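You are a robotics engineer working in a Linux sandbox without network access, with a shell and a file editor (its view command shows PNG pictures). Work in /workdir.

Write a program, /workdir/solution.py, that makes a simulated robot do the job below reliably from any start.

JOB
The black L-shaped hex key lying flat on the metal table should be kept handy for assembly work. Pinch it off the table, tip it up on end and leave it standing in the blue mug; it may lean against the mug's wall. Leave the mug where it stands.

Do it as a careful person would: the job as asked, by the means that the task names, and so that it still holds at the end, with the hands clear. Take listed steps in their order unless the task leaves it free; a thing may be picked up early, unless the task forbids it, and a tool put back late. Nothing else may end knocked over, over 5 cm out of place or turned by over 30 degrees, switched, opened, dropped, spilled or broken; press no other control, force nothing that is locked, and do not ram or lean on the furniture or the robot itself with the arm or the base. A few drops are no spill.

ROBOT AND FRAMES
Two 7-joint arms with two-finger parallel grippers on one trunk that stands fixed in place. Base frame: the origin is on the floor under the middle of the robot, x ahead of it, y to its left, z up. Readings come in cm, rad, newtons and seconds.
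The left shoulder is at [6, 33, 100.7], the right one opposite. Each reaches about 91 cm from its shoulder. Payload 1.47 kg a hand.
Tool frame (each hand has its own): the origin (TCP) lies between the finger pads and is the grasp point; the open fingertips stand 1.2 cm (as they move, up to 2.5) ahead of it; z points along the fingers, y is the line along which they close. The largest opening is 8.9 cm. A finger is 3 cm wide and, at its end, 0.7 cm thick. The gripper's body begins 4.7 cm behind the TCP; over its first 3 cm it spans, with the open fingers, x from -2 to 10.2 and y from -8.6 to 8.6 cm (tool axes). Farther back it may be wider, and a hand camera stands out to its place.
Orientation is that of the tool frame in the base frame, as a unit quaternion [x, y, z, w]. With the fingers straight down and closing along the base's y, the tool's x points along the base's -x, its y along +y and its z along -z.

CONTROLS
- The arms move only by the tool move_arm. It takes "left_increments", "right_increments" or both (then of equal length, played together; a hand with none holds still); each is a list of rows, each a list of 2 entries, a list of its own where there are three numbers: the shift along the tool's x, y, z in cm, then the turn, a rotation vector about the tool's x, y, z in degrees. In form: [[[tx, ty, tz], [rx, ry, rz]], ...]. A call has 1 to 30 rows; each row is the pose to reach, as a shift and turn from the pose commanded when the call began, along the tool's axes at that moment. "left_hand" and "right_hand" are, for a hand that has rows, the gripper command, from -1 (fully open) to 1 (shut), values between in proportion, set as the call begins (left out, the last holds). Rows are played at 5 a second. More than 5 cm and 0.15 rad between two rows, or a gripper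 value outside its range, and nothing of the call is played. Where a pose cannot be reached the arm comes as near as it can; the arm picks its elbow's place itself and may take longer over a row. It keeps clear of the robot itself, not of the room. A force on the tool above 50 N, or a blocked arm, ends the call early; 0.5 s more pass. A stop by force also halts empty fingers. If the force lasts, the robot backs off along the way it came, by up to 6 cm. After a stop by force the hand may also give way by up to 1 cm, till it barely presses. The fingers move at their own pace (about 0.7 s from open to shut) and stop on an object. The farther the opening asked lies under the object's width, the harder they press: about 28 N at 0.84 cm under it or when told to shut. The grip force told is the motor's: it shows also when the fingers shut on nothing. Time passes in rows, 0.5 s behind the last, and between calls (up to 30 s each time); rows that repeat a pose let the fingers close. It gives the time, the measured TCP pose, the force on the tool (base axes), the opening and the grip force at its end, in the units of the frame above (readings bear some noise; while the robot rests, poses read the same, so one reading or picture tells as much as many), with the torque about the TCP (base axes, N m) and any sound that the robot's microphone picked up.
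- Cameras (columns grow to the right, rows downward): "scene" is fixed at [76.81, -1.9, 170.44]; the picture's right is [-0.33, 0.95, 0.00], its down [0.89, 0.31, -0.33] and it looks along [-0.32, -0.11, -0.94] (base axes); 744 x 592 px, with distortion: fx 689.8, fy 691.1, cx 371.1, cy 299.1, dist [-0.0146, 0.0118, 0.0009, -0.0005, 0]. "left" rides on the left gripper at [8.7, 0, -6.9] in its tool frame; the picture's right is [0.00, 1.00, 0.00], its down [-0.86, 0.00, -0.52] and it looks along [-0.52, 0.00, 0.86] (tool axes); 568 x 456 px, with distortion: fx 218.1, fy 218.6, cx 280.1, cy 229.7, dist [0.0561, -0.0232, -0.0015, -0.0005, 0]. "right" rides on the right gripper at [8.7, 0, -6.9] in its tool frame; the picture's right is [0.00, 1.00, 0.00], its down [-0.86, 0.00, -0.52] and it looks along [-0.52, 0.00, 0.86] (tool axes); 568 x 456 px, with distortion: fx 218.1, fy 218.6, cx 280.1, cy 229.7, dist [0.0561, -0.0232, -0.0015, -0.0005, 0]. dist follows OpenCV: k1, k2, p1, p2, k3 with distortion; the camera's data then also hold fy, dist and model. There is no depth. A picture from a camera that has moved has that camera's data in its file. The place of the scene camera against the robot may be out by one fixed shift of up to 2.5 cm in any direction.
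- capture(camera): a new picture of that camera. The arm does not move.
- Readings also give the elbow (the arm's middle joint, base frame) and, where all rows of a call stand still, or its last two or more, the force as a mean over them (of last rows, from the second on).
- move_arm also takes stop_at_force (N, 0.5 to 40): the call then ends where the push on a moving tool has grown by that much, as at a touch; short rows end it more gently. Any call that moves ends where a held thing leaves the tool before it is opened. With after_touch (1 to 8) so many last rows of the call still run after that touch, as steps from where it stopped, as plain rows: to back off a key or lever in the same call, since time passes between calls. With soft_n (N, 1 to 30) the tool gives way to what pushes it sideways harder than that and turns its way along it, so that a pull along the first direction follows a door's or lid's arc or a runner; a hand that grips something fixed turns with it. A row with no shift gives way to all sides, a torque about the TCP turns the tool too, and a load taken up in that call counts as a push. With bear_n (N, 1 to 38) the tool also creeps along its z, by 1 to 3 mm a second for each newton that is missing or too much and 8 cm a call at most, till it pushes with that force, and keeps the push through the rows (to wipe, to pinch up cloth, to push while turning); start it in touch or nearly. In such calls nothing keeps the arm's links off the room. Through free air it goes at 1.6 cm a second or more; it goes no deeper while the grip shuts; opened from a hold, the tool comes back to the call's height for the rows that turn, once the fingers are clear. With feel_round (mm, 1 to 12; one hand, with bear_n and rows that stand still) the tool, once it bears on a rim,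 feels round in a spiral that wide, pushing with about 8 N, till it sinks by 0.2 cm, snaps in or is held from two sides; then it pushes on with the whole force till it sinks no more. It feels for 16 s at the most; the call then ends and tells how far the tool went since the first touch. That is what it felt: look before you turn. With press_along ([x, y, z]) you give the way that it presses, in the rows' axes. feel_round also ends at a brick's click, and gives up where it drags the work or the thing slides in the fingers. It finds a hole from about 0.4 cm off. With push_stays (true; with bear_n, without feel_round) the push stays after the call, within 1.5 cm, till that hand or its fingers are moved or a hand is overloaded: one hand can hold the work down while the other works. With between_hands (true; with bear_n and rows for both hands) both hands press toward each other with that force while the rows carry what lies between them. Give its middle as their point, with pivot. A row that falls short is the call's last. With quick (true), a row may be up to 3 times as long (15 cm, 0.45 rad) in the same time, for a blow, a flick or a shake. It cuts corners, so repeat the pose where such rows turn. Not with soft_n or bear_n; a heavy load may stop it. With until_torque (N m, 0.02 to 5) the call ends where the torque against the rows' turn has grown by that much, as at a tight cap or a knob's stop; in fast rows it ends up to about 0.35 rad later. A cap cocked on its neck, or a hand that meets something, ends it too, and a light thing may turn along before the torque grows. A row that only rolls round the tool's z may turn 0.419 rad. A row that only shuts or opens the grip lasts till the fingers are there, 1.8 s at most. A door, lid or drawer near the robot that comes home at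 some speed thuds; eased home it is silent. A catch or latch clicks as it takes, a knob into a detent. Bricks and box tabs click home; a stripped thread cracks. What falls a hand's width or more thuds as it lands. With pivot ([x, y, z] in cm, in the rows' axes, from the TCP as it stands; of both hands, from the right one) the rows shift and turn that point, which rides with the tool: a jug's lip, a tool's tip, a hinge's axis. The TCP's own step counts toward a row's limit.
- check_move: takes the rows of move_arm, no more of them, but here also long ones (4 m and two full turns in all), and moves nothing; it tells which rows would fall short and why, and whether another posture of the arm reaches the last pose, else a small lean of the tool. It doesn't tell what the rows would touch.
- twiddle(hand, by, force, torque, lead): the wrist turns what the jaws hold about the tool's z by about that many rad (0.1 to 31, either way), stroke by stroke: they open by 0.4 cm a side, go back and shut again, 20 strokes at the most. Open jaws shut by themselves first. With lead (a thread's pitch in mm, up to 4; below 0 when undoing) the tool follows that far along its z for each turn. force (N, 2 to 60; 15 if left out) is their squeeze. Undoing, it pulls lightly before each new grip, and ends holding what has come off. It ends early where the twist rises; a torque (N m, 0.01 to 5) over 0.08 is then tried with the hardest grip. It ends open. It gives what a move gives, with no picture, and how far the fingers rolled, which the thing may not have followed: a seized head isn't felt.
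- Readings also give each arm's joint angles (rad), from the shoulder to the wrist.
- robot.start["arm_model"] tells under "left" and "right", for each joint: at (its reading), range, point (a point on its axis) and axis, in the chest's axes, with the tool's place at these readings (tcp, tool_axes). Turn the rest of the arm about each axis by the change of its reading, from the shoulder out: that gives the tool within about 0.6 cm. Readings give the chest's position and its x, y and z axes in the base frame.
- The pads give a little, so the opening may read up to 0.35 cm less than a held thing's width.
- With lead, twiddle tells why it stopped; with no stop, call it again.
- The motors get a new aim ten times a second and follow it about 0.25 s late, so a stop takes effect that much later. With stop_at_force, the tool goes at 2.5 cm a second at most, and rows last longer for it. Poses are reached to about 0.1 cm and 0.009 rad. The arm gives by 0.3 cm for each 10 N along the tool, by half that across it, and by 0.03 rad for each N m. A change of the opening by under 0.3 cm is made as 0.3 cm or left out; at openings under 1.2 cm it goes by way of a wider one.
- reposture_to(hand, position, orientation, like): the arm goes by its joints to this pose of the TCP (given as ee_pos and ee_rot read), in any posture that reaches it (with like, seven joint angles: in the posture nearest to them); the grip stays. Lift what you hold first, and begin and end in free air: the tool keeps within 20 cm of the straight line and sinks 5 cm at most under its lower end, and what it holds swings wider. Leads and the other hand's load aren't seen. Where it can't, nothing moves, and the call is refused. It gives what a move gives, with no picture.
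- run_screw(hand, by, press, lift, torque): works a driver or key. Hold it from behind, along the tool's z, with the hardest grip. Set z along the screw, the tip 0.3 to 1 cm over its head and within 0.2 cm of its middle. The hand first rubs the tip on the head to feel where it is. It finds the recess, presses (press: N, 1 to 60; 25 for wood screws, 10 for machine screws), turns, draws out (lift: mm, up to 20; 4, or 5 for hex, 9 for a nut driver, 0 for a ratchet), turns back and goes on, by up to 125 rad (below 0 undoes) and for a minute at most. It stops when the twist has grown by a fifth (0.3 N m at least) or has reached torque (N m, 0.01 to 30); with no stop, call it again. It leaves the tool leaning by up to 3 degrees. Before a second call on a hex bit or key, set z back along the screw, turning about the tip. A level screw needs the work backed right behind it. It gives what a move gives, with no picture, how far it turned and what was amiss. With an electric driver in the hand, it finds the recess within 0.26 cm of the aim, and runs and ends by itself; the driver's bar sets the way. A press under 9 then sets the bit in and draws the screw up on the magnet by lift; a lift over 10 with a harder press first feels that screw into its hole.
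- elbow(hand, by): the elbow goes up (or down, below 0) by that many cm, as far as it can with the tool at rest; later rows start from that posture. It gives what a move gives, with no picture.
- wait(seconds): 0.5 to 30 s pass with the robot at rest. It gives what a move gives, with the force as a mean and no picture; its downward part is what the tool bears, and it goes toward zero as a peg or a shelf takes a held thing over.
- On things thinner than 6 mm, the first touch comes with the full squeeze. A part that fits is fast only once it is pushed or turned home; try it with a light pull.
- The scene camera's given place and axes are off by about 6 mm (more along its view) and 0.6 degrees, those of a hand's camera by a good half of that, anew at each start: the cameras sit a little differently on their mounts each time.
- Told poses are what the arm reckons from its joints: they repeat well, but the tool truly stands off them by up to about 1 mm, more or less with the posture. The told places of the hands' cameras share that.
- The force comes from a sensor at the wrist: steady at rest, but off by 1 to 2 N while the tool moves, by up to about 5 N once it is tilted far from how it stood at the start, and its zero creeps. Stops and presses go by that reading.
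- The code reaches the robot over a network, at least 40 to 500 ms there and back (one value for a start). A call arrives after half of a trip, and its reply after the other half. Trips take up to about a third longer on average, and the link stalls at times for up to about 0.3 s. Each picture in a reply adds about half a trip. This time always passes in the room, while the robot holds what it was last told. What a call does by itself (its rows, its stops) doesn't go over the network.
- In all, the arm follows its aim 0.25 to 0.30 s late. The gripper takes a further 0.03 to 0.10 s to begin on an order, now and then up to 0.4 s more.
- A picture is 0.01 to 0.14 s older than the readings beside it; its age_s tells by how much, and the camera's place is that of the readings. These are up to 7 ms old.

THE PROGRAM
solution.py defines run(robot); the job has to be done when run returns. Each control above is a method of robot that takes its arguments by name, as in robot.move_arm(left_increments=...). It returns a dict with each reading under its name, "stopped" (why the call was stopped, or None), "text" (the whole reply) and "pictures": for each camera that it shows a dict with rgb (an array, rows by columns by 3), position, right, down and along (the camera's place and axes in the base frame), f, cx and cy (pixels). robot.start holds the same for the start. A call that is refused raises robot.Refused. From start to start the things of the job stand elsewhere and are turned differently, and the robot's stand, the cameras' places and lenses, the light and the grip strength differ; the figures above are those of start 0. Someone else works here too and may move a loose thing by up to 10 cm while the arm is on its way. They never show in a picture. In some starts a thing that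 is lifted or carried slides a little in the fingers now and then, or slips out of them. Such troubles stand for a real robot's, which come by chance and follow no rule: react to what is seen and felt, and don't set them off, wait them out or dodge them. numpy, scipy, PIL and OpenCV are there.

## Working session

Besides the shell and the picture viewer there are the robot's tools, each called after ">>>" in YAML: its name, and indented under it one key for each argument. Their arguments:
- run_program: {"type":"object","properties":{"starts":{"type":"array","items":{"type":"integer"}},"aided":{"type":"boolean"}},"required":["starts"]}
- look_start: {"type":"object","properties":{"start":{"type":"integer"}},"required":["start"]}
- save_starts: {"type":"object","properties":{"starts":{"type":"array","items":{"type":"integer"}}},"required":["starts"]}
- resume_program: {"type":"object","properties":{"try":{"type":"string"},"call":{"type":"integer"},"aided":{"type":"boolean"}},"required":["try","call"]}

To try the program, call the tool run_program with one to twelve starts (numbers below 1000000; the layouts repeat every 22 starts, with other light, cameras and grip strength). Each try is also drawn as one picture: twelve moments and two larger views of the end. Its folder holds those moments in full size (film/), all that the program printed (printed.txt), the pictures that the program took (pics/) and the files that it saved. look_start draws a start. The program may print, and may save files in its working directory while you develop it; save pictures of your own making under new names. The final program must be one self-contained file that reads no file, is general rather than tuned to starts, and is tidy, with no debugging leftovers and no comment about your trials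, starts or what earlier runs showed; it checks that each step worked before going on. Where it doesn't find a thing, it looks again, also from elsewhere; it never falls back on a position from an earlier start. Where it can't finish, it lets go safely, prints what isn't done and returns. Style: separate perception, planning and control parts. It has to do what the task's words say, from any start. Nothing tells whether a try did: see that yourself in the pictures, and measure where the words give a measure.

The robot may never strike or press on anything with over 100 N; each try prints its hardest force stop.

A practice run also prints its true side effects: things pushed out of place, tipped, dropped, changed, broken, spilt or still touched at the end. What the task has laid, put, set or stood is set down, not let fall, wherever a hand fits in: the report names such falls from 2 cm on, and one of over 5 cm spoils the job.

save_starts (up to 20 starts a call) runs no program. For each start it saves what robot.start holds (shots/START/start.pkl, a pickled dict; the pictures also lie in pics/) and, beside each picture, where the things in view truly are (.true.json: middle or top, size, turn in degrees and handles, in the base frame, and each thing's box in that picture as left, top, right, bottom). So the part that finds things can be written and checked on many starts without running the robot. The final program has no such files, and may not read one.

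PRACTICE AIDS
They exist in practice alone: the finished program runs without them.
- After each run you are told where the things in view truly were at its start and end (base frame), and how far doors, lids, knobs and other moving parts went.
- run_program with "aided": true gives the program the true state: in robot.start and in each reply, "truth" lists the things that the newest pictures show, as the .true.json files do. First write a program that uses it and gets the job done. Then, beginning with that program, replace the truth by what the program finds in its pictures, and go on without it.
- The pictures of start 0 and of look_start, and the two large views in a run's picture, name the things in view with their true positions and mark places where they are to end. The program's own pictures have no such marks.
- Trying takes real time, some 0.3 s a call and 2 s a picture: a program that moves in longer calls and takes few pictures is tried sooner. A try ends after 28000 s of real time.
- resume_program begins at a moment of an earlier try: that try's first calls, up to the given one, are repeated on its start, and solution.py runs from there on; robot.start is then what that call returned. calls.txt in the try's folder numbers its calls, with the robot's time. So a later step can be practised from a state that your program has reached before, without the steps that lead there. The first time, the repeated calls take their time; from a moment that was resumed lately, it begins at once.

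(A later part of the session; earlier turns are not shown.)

```bash
cd /workdir/dev; cat p2b_table.py p2c_hand.py
```

```text
# ---- the table -----------------------------------------------------------------------

def bare_table(view, grid, key):
    """Rasters of the cells that a view shows, and of the evenly coloured ones that join the table around the key."""
    cells = grid.points(key.middle[2] - KEY_RADIUS)
    pixels = view.project(cells)
    shown = view.shows(cells) & (length((cells - view.place)[..., :2]) < 1.6 * (view.place[2] - cells[..., 2]))
    shown = grid.grow(grid.shrink(shown, 4.0), 3.0)         # without its border and its narrow strips
    colours = np.stack([view.at_pixels(cv2.GaussianBlur(view.rgb[..., i], (0, 0), 1.0), pixels)
                        for i in range(3)], axis=-1)
    even = cv2.morphologyEx(colours, cv2.MORPH_CLOSE, grid.disk(1.8))       # wipes out slots and key
    black = (colours.max(axis=-1) < 0.5 * even.max(axis=-1)) & (length(cells - key.middle) > 7.0)
    level = np.log(cv2.GaussianBlur(even, (0, 0), 0.7) + 10.0)
    around = np.array([key.point(u, v) for u in range(10) for v in (-1.5, 1.5)])
    around = around[np.argsort(grid.look_up(level, around).mean(axis=-1))[len(around) // 2:]]
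    against = level - np.median(grid.look_up(level, around), axis=0)
    steep = cv2.morphologyEx(level.mean(axis=-1), cv2.MORPH_GRADIENT, grid.disk(1.2))
    plain = shown & ~black & (steep < 0.16) & (np.ptp(against, axis=-1) < 0.1) & (against.mean(axis=-1) > -0.55)
    labels, _ = ndimage.label(grid.grow(grid.shrink(plain, 1.2), 1.2))
    seeds = grid.look_up(labels, around)
    bare = grid.shrink(grid.grow(np.isin(labels, seeds[seeds > 0]), 1.2), 1.2)
    return shown & bare.any(), bare


class Tabletop:
    """What the views so far tell about the table: where it begins, where it is bare and where things stand."""

    def __init__(self):
        self.grid = Grid(0.35)
        self._rasters = np.zeros((3, len(self.grid.x), len(self.grid.y)), bool)     # shown, bare, taken
        self.front = -np.inf
        self._room = np.zeros(self._rasters.shape[1:])
        self._to_things = self._to_unseen = np.zeros_like(self._room)

    def shift(self, shift):
        """Correct the place of all that was seen so far; it takes effect with the next view."""
        self._rasters = ndimage.shift(self._rasters, np.append(0.0, shift[:2] / self.grid.cell), order=0)

    def add(self, view, key, rim):
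        """Take in one more view. Key and mug are accounted for by themselves, so what they hide is not taken."""
        grid = self.grid
        cells = grid.points(key.middle[2] - KEY_RADIUS)
        ring = rim + (MUG_HANDLE + 1.0) * heading(np.linspace(0, 2 * np.pi, 16))
        behind_mug = view.sample(view.cover(np.vstack([ring, ring - MUG_HEIGHT * UP])), cells) > 0
        near_key = length(cells - key.point(0.55 * KEY_LONG, 0.8)) < 6.5
        shown, bare = bare_table(view, grid, key)
        self._rasters |= [shown, bare, shown & ~bare & ~behind_mug & ~near_key]
        shown, bare, taken = self._rasters
        taken = grid.shrink(grid.grow(grid.shrink(taken, 0.5), 5.0), 4.5) & ~near_key      # no specks, no narrow gaps
        bare = bare & ~taken

        # The table begins at a straight edge that faces the robot, and ends where that edge ends.
        from_key = abs(grid.y - key.middle[1])
        rows = bare.any(axis=0) & (from_key < abs(rim[1] - key.middle[1]) + 10.0)
        front = np.percentile(grid.x[bare.argmax(axis=0)[rows]], 60) if rows.any() else np.inf
        self.front = min(front, key.middle[0], rim[0])
        behind, well_behind = (grid.x > self.front)[:, None], (grid.x > self.front + 3.0)[:, None]
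        stretches, _ = ndimage.label((shown & ~taken & behind & ~well_behind).any(axis=0) | (from_key < 5.0))
        stretch = stretches == stretches[from_key.argmin()]

        self._room = ndimage.distance_transform_edt(bare & behind & stretch) * grid.cell
        self._to_things = ndimage.distance_transform_edt(~taken | ~well_behind) * grid.cell
        self._to_unseen = ndimage.distance_transform_edt(shown | ~well_behind) * grid.cell

    def room(self, points):
        """How far the bare table reaches around each point."""
        return self.grid.look_up(self._room, points)

    def distance_to_clutter(self, points):
        """Level distance to the nearest thing; what the views leave out counts as a bit farther."""
        return np.minimum(self.grid.look_up(self._to_things, points), self.grid.look_up(self._to_unseen, points) + 3.0)

    def avoid(self, point):
        """Take note that the table is not bare at this point."""
        self._room = np.minimum(self._room, length((self.grid.points(0.0) - point)[..., :2]))


# ---- the hand and what it holds --------------------------------------------------------

def finger_silhouette():
    """Points and outward directions of the fingers' outline at the pinch opening (tool frame)."""
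    lines = [((1.5, 0.28, 2.3), (1.5, 0.5, 2.3), (0, 0, 1), 4),
             ((1.5, 0.7, 2.15), (1.5, 0.7, 1.2), (0, 1, 0), 6),
             ((0.77, 0.9, 1.3), (0.77, 1.15, 1.3), (0, 0, 1), 4),
             ((0.77, 1.37, 1.1), (0.77, 1.37, -0.7), (0, 1, 0), 8),
             ((1.2, 0.03, 2.3), (-1.3, 0.03, 2.3), (0, -1, 0), 8),
             ((-1.5, 0.03, 2.0), (-1.5, 0.03, -0.4), (0, -1, 0), 6)]
    points = np.vstack([np.linspace(a, b, count) for a, b, _, count in lines]) + [0.0, PINCH_OPENING / 2, 0.0]
    outward = np.vstack([np.tile(direction, (count, 1)) for _, _, direction, count in lines])
    return np.vstack([points, points * [1, -1, 1]]), np.vstack([outward, outward * [1, -1, 1]])


def measure_camera_shift(picture, tool):
    """How far a hand's camera sits from its told place (tool frame), going by where its fingers appear.

    Gives None where the fingers do not stand out against the background.
    """
    view = View(picture)
    points, outward = finger_silhouette()
    outward = outward @ tool.axes.T
    steps = np.arange(-1.5, 1.51, 0.1)
    shifts = np.stack(np.meshgrid(steps, steps, steps[::3]), axis=-1).reshape(-1, 3)
    guess = shifts[dark_inside(view, tool.to_base(points - shifts[:, None]), outward).argmax()]

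    def outline(shift):
        return tool.to_base(points - shift), outward, np.ones(len(points))

    contrast = edge_contrast(view, outline(guess)[0] + 0.3 * outward)
    shift, matched = fit_outline([(view, view.light, outline)], guess, [0.6] * 3, contrast, (4, 3, 2))
    return shift if matched > 0.6 else None


def hand_view(picture, tool, camera_shift, opening):
    """The view of a hand's camera with the hand itself masked out."""
    view = View(picture, tool.axes @ camera_shift)
    for finger in np.split(finger_edges(opening), 2):
        for part in (finger[finger[:, 2] > -2.4], finger[finger[:, 2] < -1.0]):
            view.shown *= 1.0 - view.cover(tool.to_base(part))
    view.shown[int(view.project(tool.to_base(np.array([0.0, 0.0, -3.0])))[1]):] = 0.0
    return view


def measure_held_key(view, tool, held):
    """The key's frame in the tool frame, which may have slid and swung from `held`; None if it is not seen."""
    axis = held.to_base(KEY_AXIS)
    gripped = length(axis - PAD_CORNER).argmin()
    pivot, tangent = axis[gripped], held.axes @ KEY_TANGENTS[gripped]

    def moved(slide, swing, roll=0.0, skew=0.0, aside=0.0):
        across = np.array([0.0, 1.0, 0.0])
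        rotation = turn(swing * across + skew * np.cross(tangent, across)) @ turn(roll * tangent)
        return Pose(pivot + aside * across + rotation @ (held.place - pivot + slide * tangent), rotation @ held.axes)

    def outline(values):
        return key_silhouette(tool.carrying(moved(*values)), view.place)

    guesses = np.array([(slide, swing, roll) for slide in np.arange(-1.6, 1.7, 0.2)
                        for swing in np.arange(-0.9, 0.91, 0.06) for roll in (-0.5, 0.0, 0.5)])
    outlines = [outline(guess) for guess in guesses]
    score = dark_inside(view, *(np.array([parts[i] for parts in outlines]) for i in (0, 1)))
    guess = guesses[(score - 0.01 * abs(guesses) @ [1.0, 3.0, 2.0]).argmax()]
    points, outward, _ = outline(guess)
    values, matched = fit_outline([(view, view.light, outline)], [*guess, 0.0, 0.0], [0.5, 0.1, 0.3, 0.03, 0.1],
                                  edge_contrast(view, points + 0.3 * outward), (5, 3, 2))
    return moved(*values) if matched > 0.55 else None
```

```bash
cd /workdir/dev; cat p3_planning.py
```

```text
# ======================================================================================
# Planning
# ======================================================================================

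@dataclass
class World:
    """What is known at the moment."""
    shoulders: dict
    table: Tabletop
    table_height: float = TABLE_HEIGHT
    key: FlatKey = None
    rim: np.ndarray = None      # middle of the mug's rim


# Balls (x, y, z, radius; tool frame) that enclose the hand, its camera and the wrist.
HAND_BALLS = np.array([
    [0, 0, 1.0, 2.3], [0, 0, -1.5, 2.9], [0, 4.2, -4.3, 2.2], [0, -4.2, -4.3, 2.2],
    [0, 2, -7.5, 3.6], [0, -2, -7.5, 3.6], [0, 0, -12, 5.3], [-4.4, 0, -11.3, 3.0],
    [9, 0, -8.4, 3.2], [0, 0, -17.5, 5.5], [0, 0, -24.7, 6.0]])
FOREARM_RADIUS = 6.0
HOVER = 14.0                # height of the fingertips over the table before they come down
LIFT = 3.5                  # height at which the key is carried, so that no harm comes of a slip


def leaning_axes(camera_side, pitch):
    """Tool axes with the camera toward an azimuth and the fingers pitched that way from straight down."""
    level = heading(camera_side)
    x, z = np.cos(pitch) * level + np.sin(pitch) * UP, np.sin(pitch) * level - np.cos(pitch) * UP
    return np.stack([x, np.cross(z, x), z], axis=-1)


def lean_and_twist(axes):
    """Split tool axes into a swing from straight down (a level vector) and the camera's azimuth before it."""
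    z = axes[:, 2]
    lean = unit(z * [1, 1, 0]) * np.arctan2(np.hypot(z[0], z[1]), -z[2])
    return lean, azimuth(turn(np.cross(UP, lean)) @ axes[:, 0])


def wrist_turn(shoulder, pose):
    """How far the camera's side is turned from pointing away from the shoulder."""
    return wrap(lean_and_twist(pose.axes)[1] - azimuth(pose.place - shoulder))


def swung_axes(lean, twist):
    return turn(np.cross(lean, UP)) @ leaning_axes(twist, 0.0)


def wrist_place(shoulder, pose):
    """Where the forearm ends when the arm is least stretched, for a pose or an array of poses."""
    z = pose.axes[..., 2]
    on_axis = pose.place - WRIST_BACK * z
    to_shoulder = shoulder - on_axis
    return on_axis + WRIST_OFFSET * unit(to_shoulder - (to_shoulder * z).sum(axis=-1, keepdims=True) * z)


def slack(shoulder, pose):
    """How much of the arm's length is left over."""
    return ARM_LENGTH - length(wrist_place(shoulder, pose) - shoulder)


def within_reach(shoulder, pose, spare=1.5):
    """The pose, drawn toward the shoulder on the level if the arm would be too stretched."""
    for _ in range(60):
        too_far = slack(shoulder, pose) < spare
        if not too_far.any():
            break
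        pose = pose.shifted(0.25 * too_far[..., None] * unit((shoulder - pose.place) * [1, 1, 0]))
    return pose


def hand_and_key_balls(held):
    if held is None:
        return HAND_BALLS
    return np.vstack([HAND_BALLS, np.insert(held.to_base(KEY_AXIS[::4]), 3, 0.8, axis=1)])


def clearances(world, side, pose, balls=HAND_BALLS):
    """Least gaps from hand and forearm to the mug, the other things and the table."""
    wrist = wrist_place(world.shoulders[side], pose)
    forearm = np.stack([wrist, wrist + 9.0 * unit(world.shoulders[side] - wrist)], axis=-2)
    hand = pose.place[..., None, :] + np.einsum("...ij,nj->...ni", pose.axes, balls[:, :3])
    middles, radii = np.concatenate([hand, forearm], axis=-2), np.append(balls[:, 3], [FOREARM_RADIUS] * 2)
    height = middles[..., 2] - world.table_height

    def gap(level_distance, top):
        return (np.hypot(np.maximum(level_distance, 0), np.maximum(height - top, 0)) - radii).min(axis=-1)

    if world.rim is None:
        return (gap(0.0, CLUTTER_HEIGHT),) * 3
    from_axis = length((middles - world.rim)[..., :2])
    to_mug = np.minimum(gap(from_axis - MUG_OUTER, MUG_HEIGHT), gap(from_axis - MUG_HANDLE, MUG_HEIGHT - 1.0) + 1.0)
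    return to_mug, gap(world.table.distance_to_clutter(middles), CLUTTER_HEIGHT), gap(0.0, 0.0)


def shortfall(value, wanted, least=-np.inf):
    """Cost of a value below what is wanted: 1 at zero, and infinite below the least that will do."""
    return np.where(value < least, np.inf, (np.maximum(wanted - value, 0.0) / wanted) ** 2)


# ---- pinching the key off the table ----------------------------------------------------

@dataclass(frozen=True)
class Pinch:
    """A way to hold a lying key: the hand leans along one leg and has it in the pads' lower corners."""
    side: str
    along: float        # where those corners touch the table, in the key's frame
    across: float
    facing: float       # of the camera's side, from the long arm toward the short leg
    pitch: float

    @property
    def at_tip(self):
        return self.along < KEY_LONG / 3

    def pose(self, key):
        axes = leaning_axes(key.yaw + key.hand * self.facing, self.pitch)
        return Pose(key.point(self.along, self.across) - KEY_RADIUS * UP - axes @ PAD_CORNER, axes)

    def key_in_hand(self, hand):
        """The key's frame in the tool frame while it is held like this."""
        key = FlatKey(np.zeros(3), 0.0, hand)
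        tool, lying = self.pose(key), key.pose()
        return Pose(tool.to_tool(lying.place), tool.axes.T @ lying.axes)

    def cost(self, world, key):
        shoulder, pose = world.shoulders[self.side], self.pose(key)
        to_mug, to_clutter, _ = clearances(world, self.side, pose)
        turned = abs(wrap(key.yaw + key.hand * self.facing - azimuth(pose.place - shoulder)))
        # The fingertips need table under them, and a key that sticks out over its edge is not tipped up from there.
        on_table = key.corners()[..., 0].min(axis=0) if self.at_tip else key.point(self.along, self.across)[..., 0]
        return (8 * shortfall(slack(shoulder, pose), 5.0, 1.0) + 8 * shortfall(to_mug, 4.0, 0.3)
                + 2 * shortfall(on_table - world.table.front, 2.0, -0.3)
                + 4 * shortfall(to_clutter, 3.0) + shortfall(np.pi - turned, 1.2, 0.3)
                + ((self.pitch - np.radians(33)) / np.radians(25)) ** 2 + (0.7 if self.across else 0.0))


TIP_PINCHES = [Pinch(side, along, 0.0, 0.0, pitch) for side in SIDES for along in (1.1, 1.6, 2.1)
               for pitch in np.radians([25, 30, 35, 40, 45])]
CARRYING_PINCHES = (
    [Pinch(side, along, 0.0, facing, pitch) for side in SIDES for along, facing in ((5.3, 0.0), (6.3, np.pi))
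     for pitch in np.radians([15, 25, 35, 45])]
    + [Pinch(side, KEY_LONG, 2.1, facing, pitch) for side in SIDES for facing in (np.pi / 2, -np.pi / 2)
       for pitch in np.radians([30, 40, 50])])


# ---- standing it in the mug ------------------------------------------------------------

@dataclass(frozen=True)
class Insertion:
    gate: Pose          # of the tool with the key's foot just above the rim
    seated: Pose        # with the foot on the mug's floor
    cost: float


def stance(held, top, foot):
    """Tool pose that stands the held key on the floor, leaning away from the hand.

    It is given about the middle of the rim, with x pointing from the hand to the far wall. `top` and
    `foot` tell how far beyond the mug's axis the two ends of the long arm are. Also returns the gaps
    that the fingers and the key's foot leave to the mug.
    """
    long_arm = held.axes[:, 0]
    toe_side = np.sign(held.axes[1, 1])
    beside = unit(np.array([0.0, 1.0, 0.0]) - long_arm * long_arm[1])
    in_tool = np.column_stack([long_arm, beside, np.cross(long_arm, beside)])

    heel = np.array([foot, -1.1 * toe_side, 0.0])
    tip = np.array([top, -0.25 * toe_side, np.sqrt(KEY_LONG ** 2 - (top - foot) ** 2)])
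    down = unit(heel - tip)
    beside = unit(np.array([0.0, 1.0, 0.0]) - down * down[1])
    axes = np.column_stack([down, beside, np.cross(down, beside)]) @ in_tool.T
    pose = Pose(heel - axes @ held.to_base(np.array([KEY_LONG, 0.0, 0.0])), axes)
    key = pose.to_base(held.to_base(KEY_AXIS))
    pose = pose.shifted((MUG_FLOOR - MUG_HEIGHT + KEY_RADIUS - key[:, 2].min()) * UP)

    fingers = pose.to_base(finger_edges(RELEASE_OPENING))
    inward, above = MUG_INNER - length(fingers[:, :2]), fingers[:, 2]
    finger_gap = np.where((inward > 0) & (above > 0), np.hypot(inward, above), np.maximum(inward, above)).min()
    return pose, finger_gap, MUG_INNER - KEY_RADIUS - length(key[-12:, :2]).max()


def plan_insertion(world, side, held, start=None):
    """The best way for this arm, coming from `start`, to stand the key in the mug; None if there is none."""
    shoulder, best = world.shoulders[side], None
    swings = np.radians([sign * angle for angle in (12, 20, 30, 45, 60, 80) for sign in (1, -1)])
    frames = Rotation.from_euler("z", azimuth(world.rim - shoulder) + swings).as_matrix()
    heel = held.to_base(np.array([KEY_LONG, 0.0, 0.0]))
    swing_cost = (abs(swings) - 0.6) ** 2
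    if start is not None:
        swing_cost += 0.4 * abs(wrap(swings + np.pi) - wrist_turn(shoulder, start))
    for top in (1.8, 2.2, 2.6):
        for foot in (-0.6, 0.0, 0.6, 1.2):
            local, finger_gap, foot_gap = stance(held, top, foot)
            seated = Pose(world.rim + frames @ local.place, frames @ local.axes)
            cost = (6 * shortfall(finger_gap, 0.8, -0.1) + 6 * shortfall(foot_gap, 1.0, 0.3)
                    + 6 * shortfall(top - foot, 1.7) + ((top - foot - 2.0) / 2.0) ** 2 + swing_cost
                    + 8 * shortfall(slack(shoulder, seated), 4.0, 0.5)
                    + 2 * shortfall(clearances(world, side, seated, HAND_BALLS[2:])[1], 3.0))
            for uprighting in np.radians([0, 8, 16]):       # brings the wrist nearer at the gate
                axes = turn([0.0, -uprighting, 0.0]) @ local.axes
                place = local.to_base(heel) - axes @ heel + (MUG_HEIGHT - MUG_FLOOR + 1.6) * UP
                gate = Pose(world.rim + frames @ place, frames @ axes)
                total = cost + 8 * shortfall(slack(shoulder, gate), 3.0, 0.5) + 2 * uprighting
                i = total.argmin()
                if total[i] < (best.cost if best else np.inf):
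                    best = Insertion(gate[i], seated[i], total[i])
    return best


def plan_tipping_up(world, side, start, held, gate):
    """A pose near `start` that hangs the key low over roomy table, the hand turned as it will be at the gate."""
    shoulder = world.shoulders[side]
    feet = Grid(2.0).points(world.table_height + LIFT).reshape(-1, 3)
    axes = turn(np.outer(azimuth(feet - shoulder) - azimuth(world.rim - shoulder), UP)) @ gate.axes
    poses = Pose(feet - axes @ held.to_base(np.array([KEY_LONG, 0.0, 0.0])), axes)
    to_mug, to_clutter, _ = clearances(world, side, poses, hand_and_key_balls(held))
    cost = (10 * shortfall(world.table.room(feet), 10.0) + 10 * shortfall(to_mug, 9.0, 2.0)
            + 6 * shortfall(to_clutter, 5.0) + 8 * shortfall(slack(shoulder, poses), 5.0, 1.5)
            + (length(poses.place - start.place) / 15.0) ** 2)
    return poses[cost.argmin()]


# ---- the order of steps ----------------------------------------------------------------

class Planner:
    """Chooses the pinch, and where to lay the key down first if that leads to a better one."""
    LAYING_DOWN = 5.0       # cost of each time

    def __init__(self, world, shunned=()):
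        self.world, self.hand = world, world.key.hand
        self.carrying = [pinch for pinch in CARRYING_PINCHES if pinch not in shunned]
        self.finishing = {}
        for pinch in TIP_PINCHES:
            insertion = pinch not in shunned and plan_insertion(world, pinch.side, pinch.key_in_hand(self.hand))
            if insertion:
                self.finishing[pinch] = insertion.cost + 1.5 * (2.1 - pinch.along) ** 2

        # Candidate spots, and what it costs from each to get the job done.
        places = Grid(2.5).points(world.table_height + KEY_RADIUS).reshape(-1, 3)
        places = places[world.table.room(places) > 3.0]
        yaws = np.radians(np.arange(-180, 180, 15))
        self.spots = FlatKey(np.repeat(places, len(yaws), axis=0), np.tile(yaws, len(places)), self.hand)
        corners = self.spots.corners()
        self.spot_cost = (10 * shortfall(world.table.room(corners).min(axis=0), 8.0, 2.5)
                          + 10 * shortfall(length((corners - world.rim)[..., :2]).min(axis=0), 18.0, 10.0))
        self.holding = {pinch: pinch.cost(world, self.spots) for pinch in self.carrying}
        direct = np.full(len(self.spot_cost), np.inf)
        for pinch, cost in self.finishing.items():
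            direct = np.minimum(direct, cost + pinch.cost(world, self.spots))
        self.to_go = direct
        for cost in self.holding.values():
            onward = np.min(cost + self.spot_cost + direct, initial=np.inf)
            self.to_go = np.minimum(self.to_go, cost + self.LAYING_DOWN + onward)

    def best_spot(self, pinch, start):
        """Where to lay down a key that is held so, and the cost from there on; no spot if none will do."""
        holding = self.holding[pinch] if pinch in self.holding else pinch.cost(self.world, self.spots)
        cost = holding + self.spot_cost + self.to_go + 0.02 * length(self.spots.middle - start)
        if not np.isfinite(cost).any():
            return None, np.inf
        i = cost.argmin()
        return FlatKey(self.spots.middle[i], self.spots.yaw[i], self.hand), cost[i]

    def best_pinch(self, favourite=None):
        """The pinch to take next (None if there is none); it stays with a favourite that is about as good."""
        key = self.world.key
        onward = {pinch: self.LAYING_DOWN + self.best_spot(pinch, key.middle)[1] for pinch in self.carrying}
        costs = {pinch: cost + pinch.cost(self.world, key) - (1.5 if pinch == favourite else 0.0)
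                 for pinch, cost in {**onward, **self.finishing}.items()}
        pinch = min(costs, key=costs.get, default=None)
        return pinch if pinch and np.isfinite(costs[pinch]) else None


# ---- paths -----------------------------------------------------------------------------

def eased(count):
    """Shares of the way after each of so many rows, starting and ending gently."""
    share = np.arange(1, count + 1) / count
    return share - 0.6 * np.sin(2 * np.pi * share) / (2 * np.pi)


def straight_path(start, goal, step):
    """Poses from start to goal along a line, about `step` apart."""
    shift, rotation = goal.place - start.place, Rotation.from_matrix(goal.axes @ start.axes.T).as_rotvec()
    count = int(max(length(shift) / step, length(rotation) / min(0.08, 0.04 * step))) + 1
    return [Pose(start.place + share * shift, turn(share * rotation) @ start.axes)
            for share in np.arange(1, count + 1) / count]


def sweeping_path(shoulder, start, goal):
    """An array of poses from start to goal that turn the wrist the way which keeps its last joint in range."""
    ends = [np.hstack([pose.place, lean_and_twist(pose.axes)[0],
                       azimuth(pose.place - shoulder) + wrist_turn(shoulder, pose)]) for pose in (start, goal)]
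    change = ends[1] - ends[0]
    count = int(max(length(change[:3]) / 2.2, (length(change[3:6]) + abs(change[6])) / 0.085)) + 1
    rows = ends[0] + eased(count)[:, None] * change
    return Pose(rows[:, :3], swung_axes(rows[:, 3:6], rows[:, 6]))


def route(world, side, start, goal, held=None, low=False):
    """Poses from start to goal, each lifted as far as it takes to clear the things.

    A low route keeps close to the table. Any other stays over the mug's height, wherever the mug may be.
    """
    shoulder, balls = world.shoulders[side], hand_and_key_balls(held)
    spare = min(1.5, slack(shoulder, start), slack(shoulder, goal)) - 0.01
    path, lifts = sweeping_path(shoulder, start, goal), np.arange(0.0, 28.0, 0.5)
    wanted = np.array([0.0, 2.0, MUG_HEIGHT + 1.0])
    if low:
        at_ends = np.minimum(*(clearances(world, side, pose, balls) for pose in (start, goal)))
        wanted = np.clip(at_ends - 0.3, [1.0, 0.0, 1.5], [3.0, 2.0, 2.0])
    gaps = clearances(world, side, within_reach(shoulder, path.shifted(lifts[:, None, None] * UP), spare), balls)
    needed = lifts[np.minimum((np.stack(gaps, axis=-1) < wanted).any(axis=-1).sum(axis=0), len(lifts) - 1)]

    rows = np.arange(len(needed))
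    ramp = 1.2 * (np.hypot(rows[:, None] - rows, 2.0) - 2.0)
    lift = (needed - ramp).max(axis=1)
    path = within_reach(shoulder, path.shifted(lift[:, None] * UP), spare)
    rise = straight_path(start, path[0], 2.0)[:-1] if lift[0] > 0 else []
    sink = straight_path(path[-1], goal, 1.5) if lift[-1] > 0 else []
    return rise + [path[row] for row in rows] + sink


def hover_pose(shoulder, pose, back=0.0):
    """High over a pinch, and drawn back from it so far that the fingers leave the view free."""
    return within_reach(shoulder, pose.shifted(HOVER * UP - back * unit(pose.axes[:, 0] * [1, 1, 0])))


def rest_pose(shoulder):
    """Beside the table and out of the scene camera's way."""
    outward = np.sign(shoulder[1])
    return Pose(shoulder + 40.0 * heading(0.6 * outward) + 15.0 * UP, leaning_axes(-0.3 * outward, 0.0))


def search_poses(world, side):
    """Poses from which a hand's camera overlooks its half of the table."""
    shoulder = world.shoulders[side]
    return [Pose((shoulder + 58.0 * heading(angle)) * [1, 1, 0] + (world.table_height + 24.0) * UP,
                 leaning_axes(angle, 0.75)) for angle in (0.0, -0.45 * np.sign(shoulder[1]))]


def poses_over_mug(world, side, start):
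    """Poses from which a hand's camera looks into the mug from three sides, the nearest to `start` first."""
    shoulder = world.shoulders[side]
    outward = azimuth(world.rim - shoulder)
    sense = np.copysign(1.0, wrist_turn(shoulder, start))
    lean = np.interp(length((world.rim - shoulder)[:2]), [65.0, 87.0], [0.25, 0.6]) * heading(outward)
    return [within_reach(shoulder, Pose(world.rim - 15.0 * axes[:, 2], axes))
            for axes in (swung_axes(lean, outward + sense * twist) for twist in (2.6, 1.2, -1.0))]
```

```bash
cd /workdir/dev; cat p4_control.py p5_job.py; cat p9_debug.py
```

```text
# ======================================================================================
# Control
# ======================================================================================

class Setback(Exception):
    """A step did not work; the job goes on from a fresh look at the table."""
    weight = 1


class Missing(Setback):
    """No camera has found a thing, from any side."""
    weight = 7


class Blocked(Setback):
    """An arm did not get where it was sent."""


class Arm:
    """Moves one arm and its fingers, keeps its latest readings and takes its camera's pictures."""
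    ROWS_PER_CALL = 20

    def __init__(self, robot, side):
        self.robot, self.side, self.readings = robot, side, robot.start
        model = robot.start["arm_model"][side]
        chest = np.array(robot.start["chest axes"], float).T
        self.shoulder = np.array(robot.start["chest position"], float) + chest @ model["point"][0]
        self._first_sense = np.sign(model["axis"][0][2])
        self._last_sense = -np.sign(np.dot(model["axis"][6], model["tool_axes"][2]))
        self.camera_shift = np.zeros(3)
        self.held = None        # the key's frame in the tool frame while the fingers are shut on it

    @property
    def pose(self):
        return Pose(np.array(self.readings[self.side + "_ee_pos"], float),
                    Rotation.from_quat(self.readings[self.side + "_ee_rot"]).as_matrix())

    @property
    def opening(self):
        return self.readings[self.side + "_grip_width"]

    def is_at(self, pose, distance, angle):
        now = self.pose
        return (length(now.place - pose.place) < distance
                and Rotation.from_matrix(now.axes.T @ pose.axes).magnitude() < angle)

    def look(self):
        """A new picture; with the fingers at the pinch opening it also tells where the camera truly sits."""
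        picture = self.robot.capture(camera=self.side)["pictures"][self.side]
        if abs(self.opening - PINCH_OPENING) < 0.15:
            shift = measure_camera_shift(picture, self.pose)
            self.camera_shift = self.camera_shift if shift is None else shift
        return hand_view(picture, self.pose, self.camera_shift, self.opening)

    def _play(self, poses, **options):
        """One call of the robot. Returns whether it ran to its last row."""
        start = self.pose
        rows = [[start.to_tool(pose.place).tolist(),
                 Rotation.from_matrix(start.axes.T @ pose.axes).as_rotvec(degrees=True).tolist()] for pose in poses]
        self.readings = self.robot.move_arm(**{self.side + "_increments": rows}, **options)
        if self.held is not None and not 0.35 < self.opening < 1.0:
            self.held = None
            raise Setback("the key is not in the fingers")
        return not self.readings["stopped"] and self.is_at(poses[-1], 0.9, 0.04)

    def follow(self, poses):
        """Follow a path through free air."""
        for part in np.array_split(np.arange(len(poses)), -(-len(poses) // self.ROWS_PER_CALL)):
            if not self._play([poses[i] for i in part]):
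                raise Blocked(f"the {self.side} arm did not get through")

    def move_straight(self, goal, step=1.5):
        self.follow(straight_path(self.pose, goal, step))

    def feel_toward(self, goal, force, step):
        """Go straight toward a pose until the tool meets that force. Returns whether it did."""
        poses = straight_path(self.pose, goal, step)
        for first in range(0, len(poses), self.ROWS_PER_CALL):
            if not self._play(poses[first:first + self.ROWS_PER_CALL], stop_at_force=force):
                if not self.readings["stopped"]:
                    raise Blocked(f"the {self.side} arm fell short")
                return True
        return False

    def set_opening(self, opening, held=None):
        """Open or shut the fingers; `held` tells how the key is going to sit in them."""
        self.held = held
        self._play([self.pose] * 4, **{self.side + "_hand": 1.0 - 2.0 * opening / FULL_OPENING})

    def take_posture(self, pose):
        """Go to a pose by the joints, in an elbow-up posture with room in every joint. Returns whether it did."""
        outward, twist = azimuth(pose.place - self.shoulder), wrist_turn(self.shoulder, pose)
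        like = [self._first_sense * outward, 0.4, 0.0, 1.5, 0.0, 0.9, self._last_sense * twist]
        try:
            self.readings = self.robot.reposture_to(
                hand=self.side, position=pose.place.tolist(),
                orientation=Rotation.from_matrix(pose.axes).as_quat().tolist(), like=[float(angle) for angle in like])
        except self.robot.Refused:
            return False
        return self.is_at(pose, 1.5, 0.1)


class Job:
    """The steps of the job; each makes sure that it worked, and raises a Setback if not."""

    def __init__(self, robot):
        self.robot = robot
        self.arms = {side: Arm(robot, side) for side in SIDES}
        self.world = World({side: arm.shoulder for side, arm in self.arms.items()}, Tabletop())
        self.scene_shift = np.zeros(3)      # of the scene camera, learnt from the hands' cameras
        self.pinch = None                   # the one in use
        self.failed = []                    # pinches that ended in a setback, once for each time

    def planner(self):
        return Planner(self.world, {pinch for pinch in self.failed if self.failed.count(pinch) >= 3})

    # ---- getting about ---------------------------------------------------------------

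    def travel(self, arm, goal, low=False):
        arm.follow(route(self.world, arm.side, arm.pose, goal, arm.held, low))

    def stow(self, arm):
        """Take an empty hand out of the way: along a planned path while it is low, and then by the joints."""
        rest = rest_pose(arm.shoulder)
        if arm.is_at(rest, 1.5, 0.1):
            return
        too_low = self.world.table_height + CLUTTER_HEIGHT + 9.0 - arm.pose.place[2]
        if too_low > 0:
            try:
                self.travel(arm, rest)
            except Blocked:
                arm.feel_toward(within_reach(arm.shoulder, arm.pose.shifted(too_low * UP)), 10.0, 0.5)
        if not arm.take_posture(rest):
            self.travel(arm, rest)

    @staticmethod
    def lower(arm, pose, margin, force):
        """Lower the hand till it touches something; the last stretch goes gently. Returns its height over `pose`."""
        if not arm.feel_toward(pose.shifted(margin * UP), 4.0, 0.5):
            for _ in range(3):          # an early stop may be noise, so it has to come again
                touched = arm.feel_toward(pose.shifted(-1.0 * UP), force, 0.12)
                if not touched or arm.pose.place[2] - pose.place[2] < 0.7 * margin:
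                    break
        return arm.pose.place[2] - pose.place[2]

    # ---- looking ---------------------------------------------------------------------

    def scene_view(self):
        return View(self.robot.capture(camera="scene")["pictures"]["scene"], self.scene_shift)

    def viewpoints(self, scene):
        """Views of the table, one after the other: the scene camera's, then those of each hand."""
        yield scene
        yield self.scene_view()
        for arm in self.arms.values():
            self.stow(self.arms[SIDES[arm.side == "left"]])
            for pose in search_poses(self.world, arm.side):
                self.travel(arm, pose)
                yield arm.look()
            if self.world.rim is not None and np.sign(self.world.rim[1]) == np.sign(arm.shoulder[1]):
                for pose in poses_over_mug(self.world, arm.side, arm.pose):
                    self.travel(arm, pose)
                    yield arm.look()

    def survey(self):
        """Find the mug and the key and map the table. Returns whether the key already stands in the mug."""
        world, key, rim = self.world, None, None
        for arm in self.arms.values():
            self.stow(arm)
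            arm.set_opening(PINCH_OPENING)
        scene = self.scene_view()
        for view in self.viewpoints(scene):
            key = key or find_key(view, world.table_height, world.table.front)
            seen = find_mug(view, world.table_height)
            rim = rim if seen is None else seen
            if key is None and seen is not None and key_stands_in_mug(view, seen):
                return True
            if key is not None and rim is not None:
                world.key, world.rim, world.table = key, rim, Tabletop()
                for each in {scene, view}:
                    world.table.add(each, key, rim)
                return False
        raise Missing("the mug is not to be seen" if rim is None else "the key is not to be seen")

    def update_mug(self, view):
        """Take the mug's place from this view if it shows the mug near where it was. Returns whether it did."""
        rim = find_mug(view, self.world.table_height)
        if rim is None or length(rim - self.world.rim) > 15.0:
            return False
        self.world.rim = rim
        return True

    def check_mug(self, view):
        """Like update_mug, with a look from the scene camera if this view does not show the mug."""
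        return self.update_mug(view) or self.update_mug(self.scene_view())

    def update_key(self, view):
        """Take the key's place from a hand's view; if it has not moved, that also corrects the scene camera."""
        world = self.world
        key = find_key(view, world.table_height, world.table.front) or track_key(view, world.key, world.table.front)
        if key is None:
            raise Setback("the key is no longer where it was seen")
        shift = (key.middle - world.key.middle) * [1, 1, 0]
        if not self.scene_shift.any() and length(shift) < 4.0 and abs(wrap(key.yaw - world.key.yaw)) < 0.04:
            self.scene_shift, world.rim = shift, world.rim + shift
            world.table.shift(shift)
        world.key = key

    # ---- the steps -------------------------------------------------------------------

    def approach(self):
        """Choose a pinch and bring that hand over the key, again until the view from there bears the choice out."""
        self.pinch = None
        for _ in range(5):
            former, self.pinch = self.pinch, self.planner().best_pinch(self.pinch)
            if self.pinch is None:
                raise Setback("neither hand can get at the key and take it to the mug")
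            arm = self.arms[self.pinch.side]
            goal = hover_pose(arm.shoulder, self.pinch.pose(self.world.key), back=7.0)
            if former is not None and arm.is_at(goal, 5.0, 0.3):
                return arm
            self.stow(self.arms[SIDES[arm.side == "left"]])
            self.travel(arm, goal)
            view = arm.look()
            self.update_key(view)
            self.check_mug(view)
            self.world.table.add(view, self.world.key, self.world.rim)
        raise Setback("the key does not stay in one place")

    def pinch_key(self, arm):
        """Set the fingertips on the table astride the key, shut them and lift it."""
        world, pinch = self.world, self.pinch
        self.travel(arm, hover_pose(arm.shoulder, pinch.pose(world.key)))
        if arm.feel_toward(pinch.pose(world.key).shifted(2.5 * UP), 4.0, 0.5):
            raise Setback("something is in the way of the hand")
        key = track_key(arm.look(), world.key, world.table.front)
        if key is None:
            raise Setback("the key is not under the fingers")
        world.key, pose = key, pinch.pose(key)
        arm.move_straight(pose.shifted(2.0 * UP), 0.5)
        height = self.lower(arm, pose, 0.7, 2.0)
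        if abs(height) > 0.45:
            world.table_height += height
            raise Setback("the fingers did not meet the table where it was expected")
        arm.set_opening(0.0, held=pinch.key_in_hand(key.hand))
        arm.move_straight(arm.pose.shifted(LIFT * UP), 0.6)

    def lay_down(self, arm):
        """Lay the key on the table where it is easiest to go on from."""
        world = self.world
        for _ in range(3):
            self.update_mug(self.scene_view())
            spot = self.planner().best_spot(self.pinch, arm.pose.place)[0] or world.key
            pose = self.pinch.pose(spot)
            self.travel(arm, pose.shifted(LIFT * UP), low=True)
            if self.lower(arm, pose, 0.7, 2.5) > 0.6:
                arm.feel_toward(pose, 8.0, 0.25)        # presses a key flat that has swung in the fingers
            if -0.6 < arm.pose.place[2] - pose.place[2] < 2.0:
                arm.set_opening(PINCH_OPENING)
                arm.move_straight(hover_pose(arm.shoulder, pose))
                world.key = spot
                return
            world.table.avoid(spot.middle)
        raise Setback("there is no free spot for the key")

    def insertion(self, arm):
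        insertion = plan_insertion(self.world, arm.side, arm.held, arm.pose)
        if insertion is None:
            raise Setback("this hand cannot reach the mug with the key held so")
        return insertion

    def tip_up(self, arm):
        """Turn the key up on end, low over the table."""
        view = arm.look()
        held = measure_held_key(view, arm.pose, arm.held)
        if held is None:
            raise Setback("the key does not sit in the fingers as it should")
        arm.held = held
        self.check_mug(view)
        self.travel(arm, plan_tipping_up(self.world, arm.side, arm.pose, held, self.insertion(arm).gate), low=True)
        arm.held = measure_held_key(arm.look(), arm.pose, held) or held

    def bring_to_mug(self, arm):
        """Hang the key just over the mug's opening, as the hand's camera sees them both."""
        world, height = self.world, 2.5
        for _ in range(6):
            insertion = self.insertion(arm)
            if height == 0.0 and arm.is_at(insertion.gate, 0.5, 0.05):
                return insertion
            if arm.is_at(insertion.gate, 6.0, 0.3):
                height = 0.0
                arm.move_straight(insertion.gate, 0.8)
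            else:
                height = 2.5
                self.travel(arm, within_reach(arm.shoulder, insertion.gate.shifted(height * UP), 0.5))
            view = arm.look()
            arm.held = measure_held_key(view, arm.pose, arm.held) or arm.held
            if not self.update_mug(view):
                height = 2.5
                self.travel(arm, poses_over_mug(world, arm.side, arm.pose)[0])
                if not self.check_mug(arm.look()):
                    raise Setback("the mug is no longer where it was seen")
        raise Setback("the key could not be lined up with the mug")

    def stand_in_mug(self, arm):
        """Lower the key onto the mug's floor, let go, draw back and see that it stands there."""
        for _ in range(3):
            insertion = self.bring_to_mug(arm)
            if self.lower(arm, insertion.seated, 2.2, 1.5) < 2.2:
                break
            arm.move_straight(insertion.gate, 0.8)
        else:
            raise Setback("the key does not go down into the mug")
        arm.set_opening(RELEASE_OPENING)
        arm.move_straight(arm.pose.shifted(3.5 * UP), 0.4)
        for pose in poses_over_mug(self.world, arm.side, arm.pose):
            self.travel(arm, pose)
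            view = arm.look()
            if self.update_mug(view) and key_stands_in_mug(view, self.world.rim):
                return
        raise Setback("the key is not to be seen in the mug")

    def attempt(self):
        """One go at the whole job, from whatever state the last one left."""
        for arm in self.arms.values():
            if arm.held is not None:
                self.lay_down(arm)
        if self.survey():
            return
        for _ in range(4):
            arm = self.approach()
            self.pinch_key(arm)
            if self.pinch.at_tip:
                self.tip_up(arm)
                self.stand_in_mug(arm)
                return
            self.lay_down(arm)
        raise Setback("the key does not get within reach of the mug")

    def let_go(self, arm):
        """Lay a key that is still held on a free spot or, failing that, on whatever is under the hand."""
        try:
            self.lay_down(arm)
        except (Setback, self.robot.Refused):
            if arm.held is not None:
                arm.feel_toward(arm.pose.shifted((self.world.table_height - arm.pose.place[2]) * UP), 4.0, 0.3)
                arm.set_opening(PINCH_OPENING)

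    def clear_hands(self):
        for arm in self.arms.values():
            try:
                if arm.held is not None:
                    self.let_go(arm)
                self.stow(arm)
            except (Setback, self.robot.Refused) as trouble:
                print(f"The {arm.side} hand could not be cleared away: {trouble}.")


def run(robot):
    job, patience = Job(robot), PATIENCE
    while patience > 0:
        try:
            job.attempt()
            print("The hex key stands in the mug.")
            break
        except (Setback, robot.Refused) as trouble:
            print(f"Setback: {trouble}.")
            job.failed.append(job.pinch)
            patience -= getattr(trouble, "weight", 1)
    else:
        print("Not done: the hex key is not seen to stand in the mug.")
    job.clear_hands()


# ---------------- development logging ----------------
import pickle as _pk, functools as _ft
_run=run
import builtins as _b
_lf=open('log.txt','w')
def _log(*a): _b.print(*a,file=_lf,flush=True)
def print(*a): _log(*a); _b.print(*a)
def _fmt(v): return np.array2string(np.asarray(v,float),precision=1,suppress_small=True,separator=',')
class _Proxy:
    def __init__(s,r): s.r=r; s.start=r.start; s.Refused=r.Refused; s.log=[]; s.last=r.start; s.truth=r.start.get('truth')
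    def __getattr__(s,n):
        def f(**k):
            o=getattr(s.r,n)(**k)
            if o.get('truth'): s.truth=o['truth']
            if 'time' in o: s.last=o
            side=k.get('hand') or k.get('camera') or ('left' if 'left_increments' in k else 'right')
            t=''
            for x in o.get('truth') or []:
                if 'hex' in x['name']: t+=' KEY %s y%s t%s z%s'%(x['centre'],x['yaw'],x['tilt'],x['foot_top_z'])
                if x['name']=='mug' and 'top' in x: t+=' MUG %s'%x['top'][:2]
            if n=='capture':
                s.log.append(dict(cam=side,pic=o['pictures'][side],last={a:b for a,b in s.last.items() if a!='pictures'},truth=o.get('truth')))
                _log('      pic',len(s.log)-1,side,t)
            else:
                _log('      %.0f %s %s n%d f%s -> %s w%.2f F%s q%s %s%s'%(o['time'],n[:4],side[0],len(k.get(side+'_increments',[])),k.get('stop_at_force',''),_fmt(o[side+'_ee_pos']),o[side+'_grip_width'],_fmt(o[side+'_wrist_force']),_fmt(o[side+'_joint angles']),(o['stopped'] or '')[:90],t)+(' SOUND '+o['text'][o['text'].find('sound'):][:80] if 'sound' in o['text'] else ''))
            return o
        return f
def _show(o):
    if isinstance(o,FlatKey): return 'key(%s,%.0f,%d)'%(_fmt(o.middle),np.degrees(o.yaw),o.hand)
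    if isinstance(o,Pose): return 'pose(%s x%s y%s)'%(np.round(o.place,2),np.round(o.axes[:,0],2),np.round(o.axes[:,1],2))
    if isinstance(o,Pinch): return '%s(%.1f,%.1f,f%.0f,p%.0f)'%(o.side,o.along,o.across,np.degrees(o.facing),np.degrees(o.pitch))
    if isinstance(o,Insertion): return 'ins(%s %s z%s c%.1f)'%(_fmt(o.gate.place),_fmt(o.seated.place),np.round(o.seated.axes[:,2],2),o.cost)
    if isinstance(o,tuple): return ' '.join(_show(x) for x in o)
    if isinstance(o,(np.ndarray,float,np.floating)): return str(np.round(o,2))
    return str(o) if isinstance(o,(bool,np.bool_,type(None))) else ''
def _wrap(f,name,before=False):
    @_ft.wraps(f)
    def g(*a,**k):
        if before: _log(' >',name)
        o=f(*a,**k)
        if not before: _log('   ',name,_show(o))
        return o
    return g
for _n in 'spot_key measure_key measure_mug track_key measure_camera_shift measure_held_key key_stands_in_mug'.split(): globals()[_n]=_wrap(globals()[_n],_n)
for _n in 'survey approach pinch_key tip_up lay_down bring_to_mug stand_in_mug clear_hands'.split(): setattr(Job,_n,_wrap(getattr(Job,_n),_n,True))
Planner.best_pinch=_wrap(Planner.best_pinch,'best_pinch'); Job.lower=staticmethod(_wrap(Job.lower,'lower'))
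def run(robot):
    P=_Proxy(robot)
    try: _run(P)
    finally: _pk.dump(P.log,open('log.pkl','wb'))
```

```bash
cd /workdir; for f in /tmp/ed.py /tmp/t3.py /tmp/t7.py /tmp/ev.py /tmp/mont.py dev/brief.sh dev/losses.sh; do echo "== $f"; cat $f; done; ls runs
```

```text
== /tmp/ed.py
import os; os.chdir('/workdir/dev')
def sub(f,old,new):
    s=open(f).read(); assert s.count(old)==1,(f,old,s.count(old)); open(f,'w').write(s.replace(old,new))
def between(f,a,b,new):
    s=open(f).read(); i=s.index(a); j=s.index(b,i) if b else len(s); open(f,'w').write(s[:i]+new+s[j:])
== /tmp/t3.py
import sys,time
exec(open('/tmp/ev.py').read())
np.set_printoptions(precision=0,suppress=True,linewidth=150)
from multiprocessing import Pool
SH={'left':np.array([6,33,100.7]),'right':np.array([6,-33,100.7])}
def ps(p): return '%s(%.1f,f%.0f,p%.0f)'%(p.side[0],p.along,np.degrees(p.facing),np.degrees(p.pitch))
def info(w,side,start,R,held):
    P=Pose(np.array([p.place for p in [start]+R]),np.array([p.axes for p in [start]+R]))
    st=length(np.diff(P.place,axis=0)).max(); ro=max(Rotation.from_matrix(a.T@b).magnitude() for a,b in zip(P.axes[:-1],P.axes[1:]))
    low=np.array([p.to_base(held.to_base(KEY_AXIS))[:,2].min()-85 for p in R]); c=clearances(w,side,P,hand_and_key_balls(held))
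    return '[n%d h%.0f m%.1f c%.1f%s]'%(len(R),low.max(),c[0].min(),c[1].min(),' STEP %.1f %.2f'%(st,ro) if st>4.6 or ro>0.14 else '')
def world(n):
    it=views(glob.glob(f'/workdir/runs/00[678]_start{n}')[0]); v0=next(it)[3]; v1=next(it)[3]
    w=World(SH,Tabletop()); k0=find_key(v0,85.,-np.inf); rim=find_mug(v0,85.); w.table.add(v0,k0,rim)
    w.key=find_key(v1,85.,-np.inf); sh=w.key.middle-k0.middle; w.rim=rim+sh; w.table.shift(sh); w.table.add(v1,w.key,w.rim); return w
def plan(w):
    out=''
    for n in range(4):
        P=Planner(w); p=P.best_pinch()
        if p is None: out+=' NONE'; break
        po=p.pose(w.key); c=clearances(w,p.side,po); held=p.key_in_hand(w.key.hand); st=po.shifted(LIFT*UP)
        out+=' %s sl%.1f cl%.0f/%.0f'%(ps(p),slack(SH[p.side],po),c[0],c[1])
        if p.at_tip:
            I=plan_insertion(w,p.side,held,st); U=plan_tipping_up(w,p.side,st,held,I.gate); foot=U.to_base(held.to_base(np.array([KEY_LONG,0,0])))
            out+=' up%s rm%.0f %s %s c%.1f sl%.1f'%(foot[:2],w.table.room(foot),info(w,p.side,st,route(w,p.side,st,U,held,True),held),info(w,p.side,U,route(w,p.side,U,within_reach(SH[p.side],I.gate.shifted(2.5*UP),0.5),held),held),I.cost,slack(SH[p.side],I.gate)); break
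        w.key,_=P.best_spot(p,w.key.middle); out+=' ->%s y%.0f rm%.0f %s|'%(w.key.middle[:2],np.degrees(w.key.yaw),w.table.room(w.key.middle),info(w,p.side,st,route(w,p.side,st,p.pose(w.key).shifted(LIFT*UP),held,True),held))
    return out
def job(n): return '%d%s'%(n,plan(world(n)))
if __name__=='__main__': print('\n'.join(Pool(2).map(job,range(int(sys.argv[1]),int(sys.argv[2])))))
== /tmp/t7.py
exec(open('/tmp/ev.py').read())
out=[]
for d,ids,pin in (('007_start4',(9,10),(1.1,35)),('009_start8',(16,17,18),(2.1,40))):
    for n,i,g,v,P in views('/workdir/runs/'+d):
        if i in ids and P is not None:
            held=Pinch('left',pin[0],0,0,np.radians(pin[1])).key_in_hand(1)
            h=measure_held_key(v,P,held); im=cv2.resize(np.ascontiguousarray(g['pic']['rgb'][...,::-1]),None,fx=3,fy=3)
            for hh,c in ((held,(0,255,0)),(h,(0,0,255))):
                if hh is not None:
                    for p in v.project(key_silhouette(P.carrying(hh),v.place)[0]): cv2.circle(im,tuple(((p+0.5)*3).astype(int)),1,c,-1)
            out.append(im[300:900,680:1000]); print(d,i,h and h.place)
cv2.imwrite('/tmp/a.png',np.hstack(out))
== /tmp/ev.py
import pickle,glob,sys,json
exec(open('/workdir/dev/final.py').read())
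np.set_printoptions(precision=2,suppress=True,linewidth=150)
def tmug(t):
    m=[x for x in t if x['name']=='mug' and 'top' in x]
    return np.array(m[0]['top'])+[0,0,8.8] if m else None
def views(pat):
    for d in sorted(glob.glob(pat)):
        G=pickle.load(open(d+'/log.pkl','rb')); sh={'left':np.zeros(3),'right':np.zeros(3)}
        for i,g in enumerate(G):
            c=g['cam']
            if c=='scene': yield d[-12:],i,g,View(g['pic']),None; continue
            P=Pose(np.array(g['last'][c+'_ee_pos']),Rotation.from_quat(g['last'][c+'_ee_rot']).as_matrix()); w=g['last'][c+'_grip_width']
            if abs(w-2.4)<0.15:
                s=measure_camera_shift(g['pic'],P); sh[c]=sh[c] if s is None else s
            yield d[-12:],i,g,hand_view(g['pic'],P,sh[c],w),P
== /tmp/mont.py
import pickle,sys,cv2,numpy as np
L=[]
for a in sys.argv[1:]:
    d,ids=a.split(':'); G=pickle.load(open(f'/workdir/runs/{d}/log.pkl','rb'))
    for i in ids.split(','):
        im=np.ascontiguousarray(G[int(i)]['pic']['rgb'][...,::-1]); im=cv2.resize(im,(568,456)); cv2.putText(im,f'{d}:{i}',(5,20),0,0.6,(0,255,255),2); L.append(im)
while len(L)%3: L.append(np.zeros_like(L[0]))
cv2.imwrite('/tmp/a.png',np.vstack([np.hstack(L[i:i+3]) for i in range(0,len(L),3)]))
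== dev/brief.sh
#!/bin/sh
sed -E 's/ F\[[^]]*\]//; s/ q\[[^]]*\]//; s/stopped in row [0-9]+ \([a-z]+ hand\): the force on the tool changed by as much as was asked; the c?o?/TOUCH/; s/ +/ /g' "$1"/log.txt | grep -v '^ spot_' | cut -c1-230
== dev/losses.sh
#!/bin/sh
for d in "$@"; do echo "== $d"; /workdir/dev/brief.sh $d | sed 's/stopped in row \([0-9]*\) .*the held thing left the tool;[^K]*/LOST@\1 /; s/ MUG .*//; s/ f -> / /' | grep -v 'measure_\|pic\|track_key\|key_stands' | awk '/best_pinch/{p=$2} / > /{s=$2} {a[NR]=$0} /LOST/{print p, s; print "  " a[NR-1]; print "  " $0; n=NR} n&&/ KEY /&&NR>n{print "     then", substr($0,index($0,"KEY")); n=0}'; done
003_start0
004_start0
005_start0
005_start2
005_start21
005_start22
005_start6
005_start7
006_start0
006_start1
006_start2
006_start3
007_start10
007_start11
007_start4
007_start5
007_start6
007_start7
007_start8
007_start9
008_start12
008_start13
008_start14
008_start15
008_start16
008_start17
008_start18
008_start19
008_start20
008_start21
009_start1
009_start11
009_start13
009_start15
009_start20
009_start4
009_start8
009_start9
```

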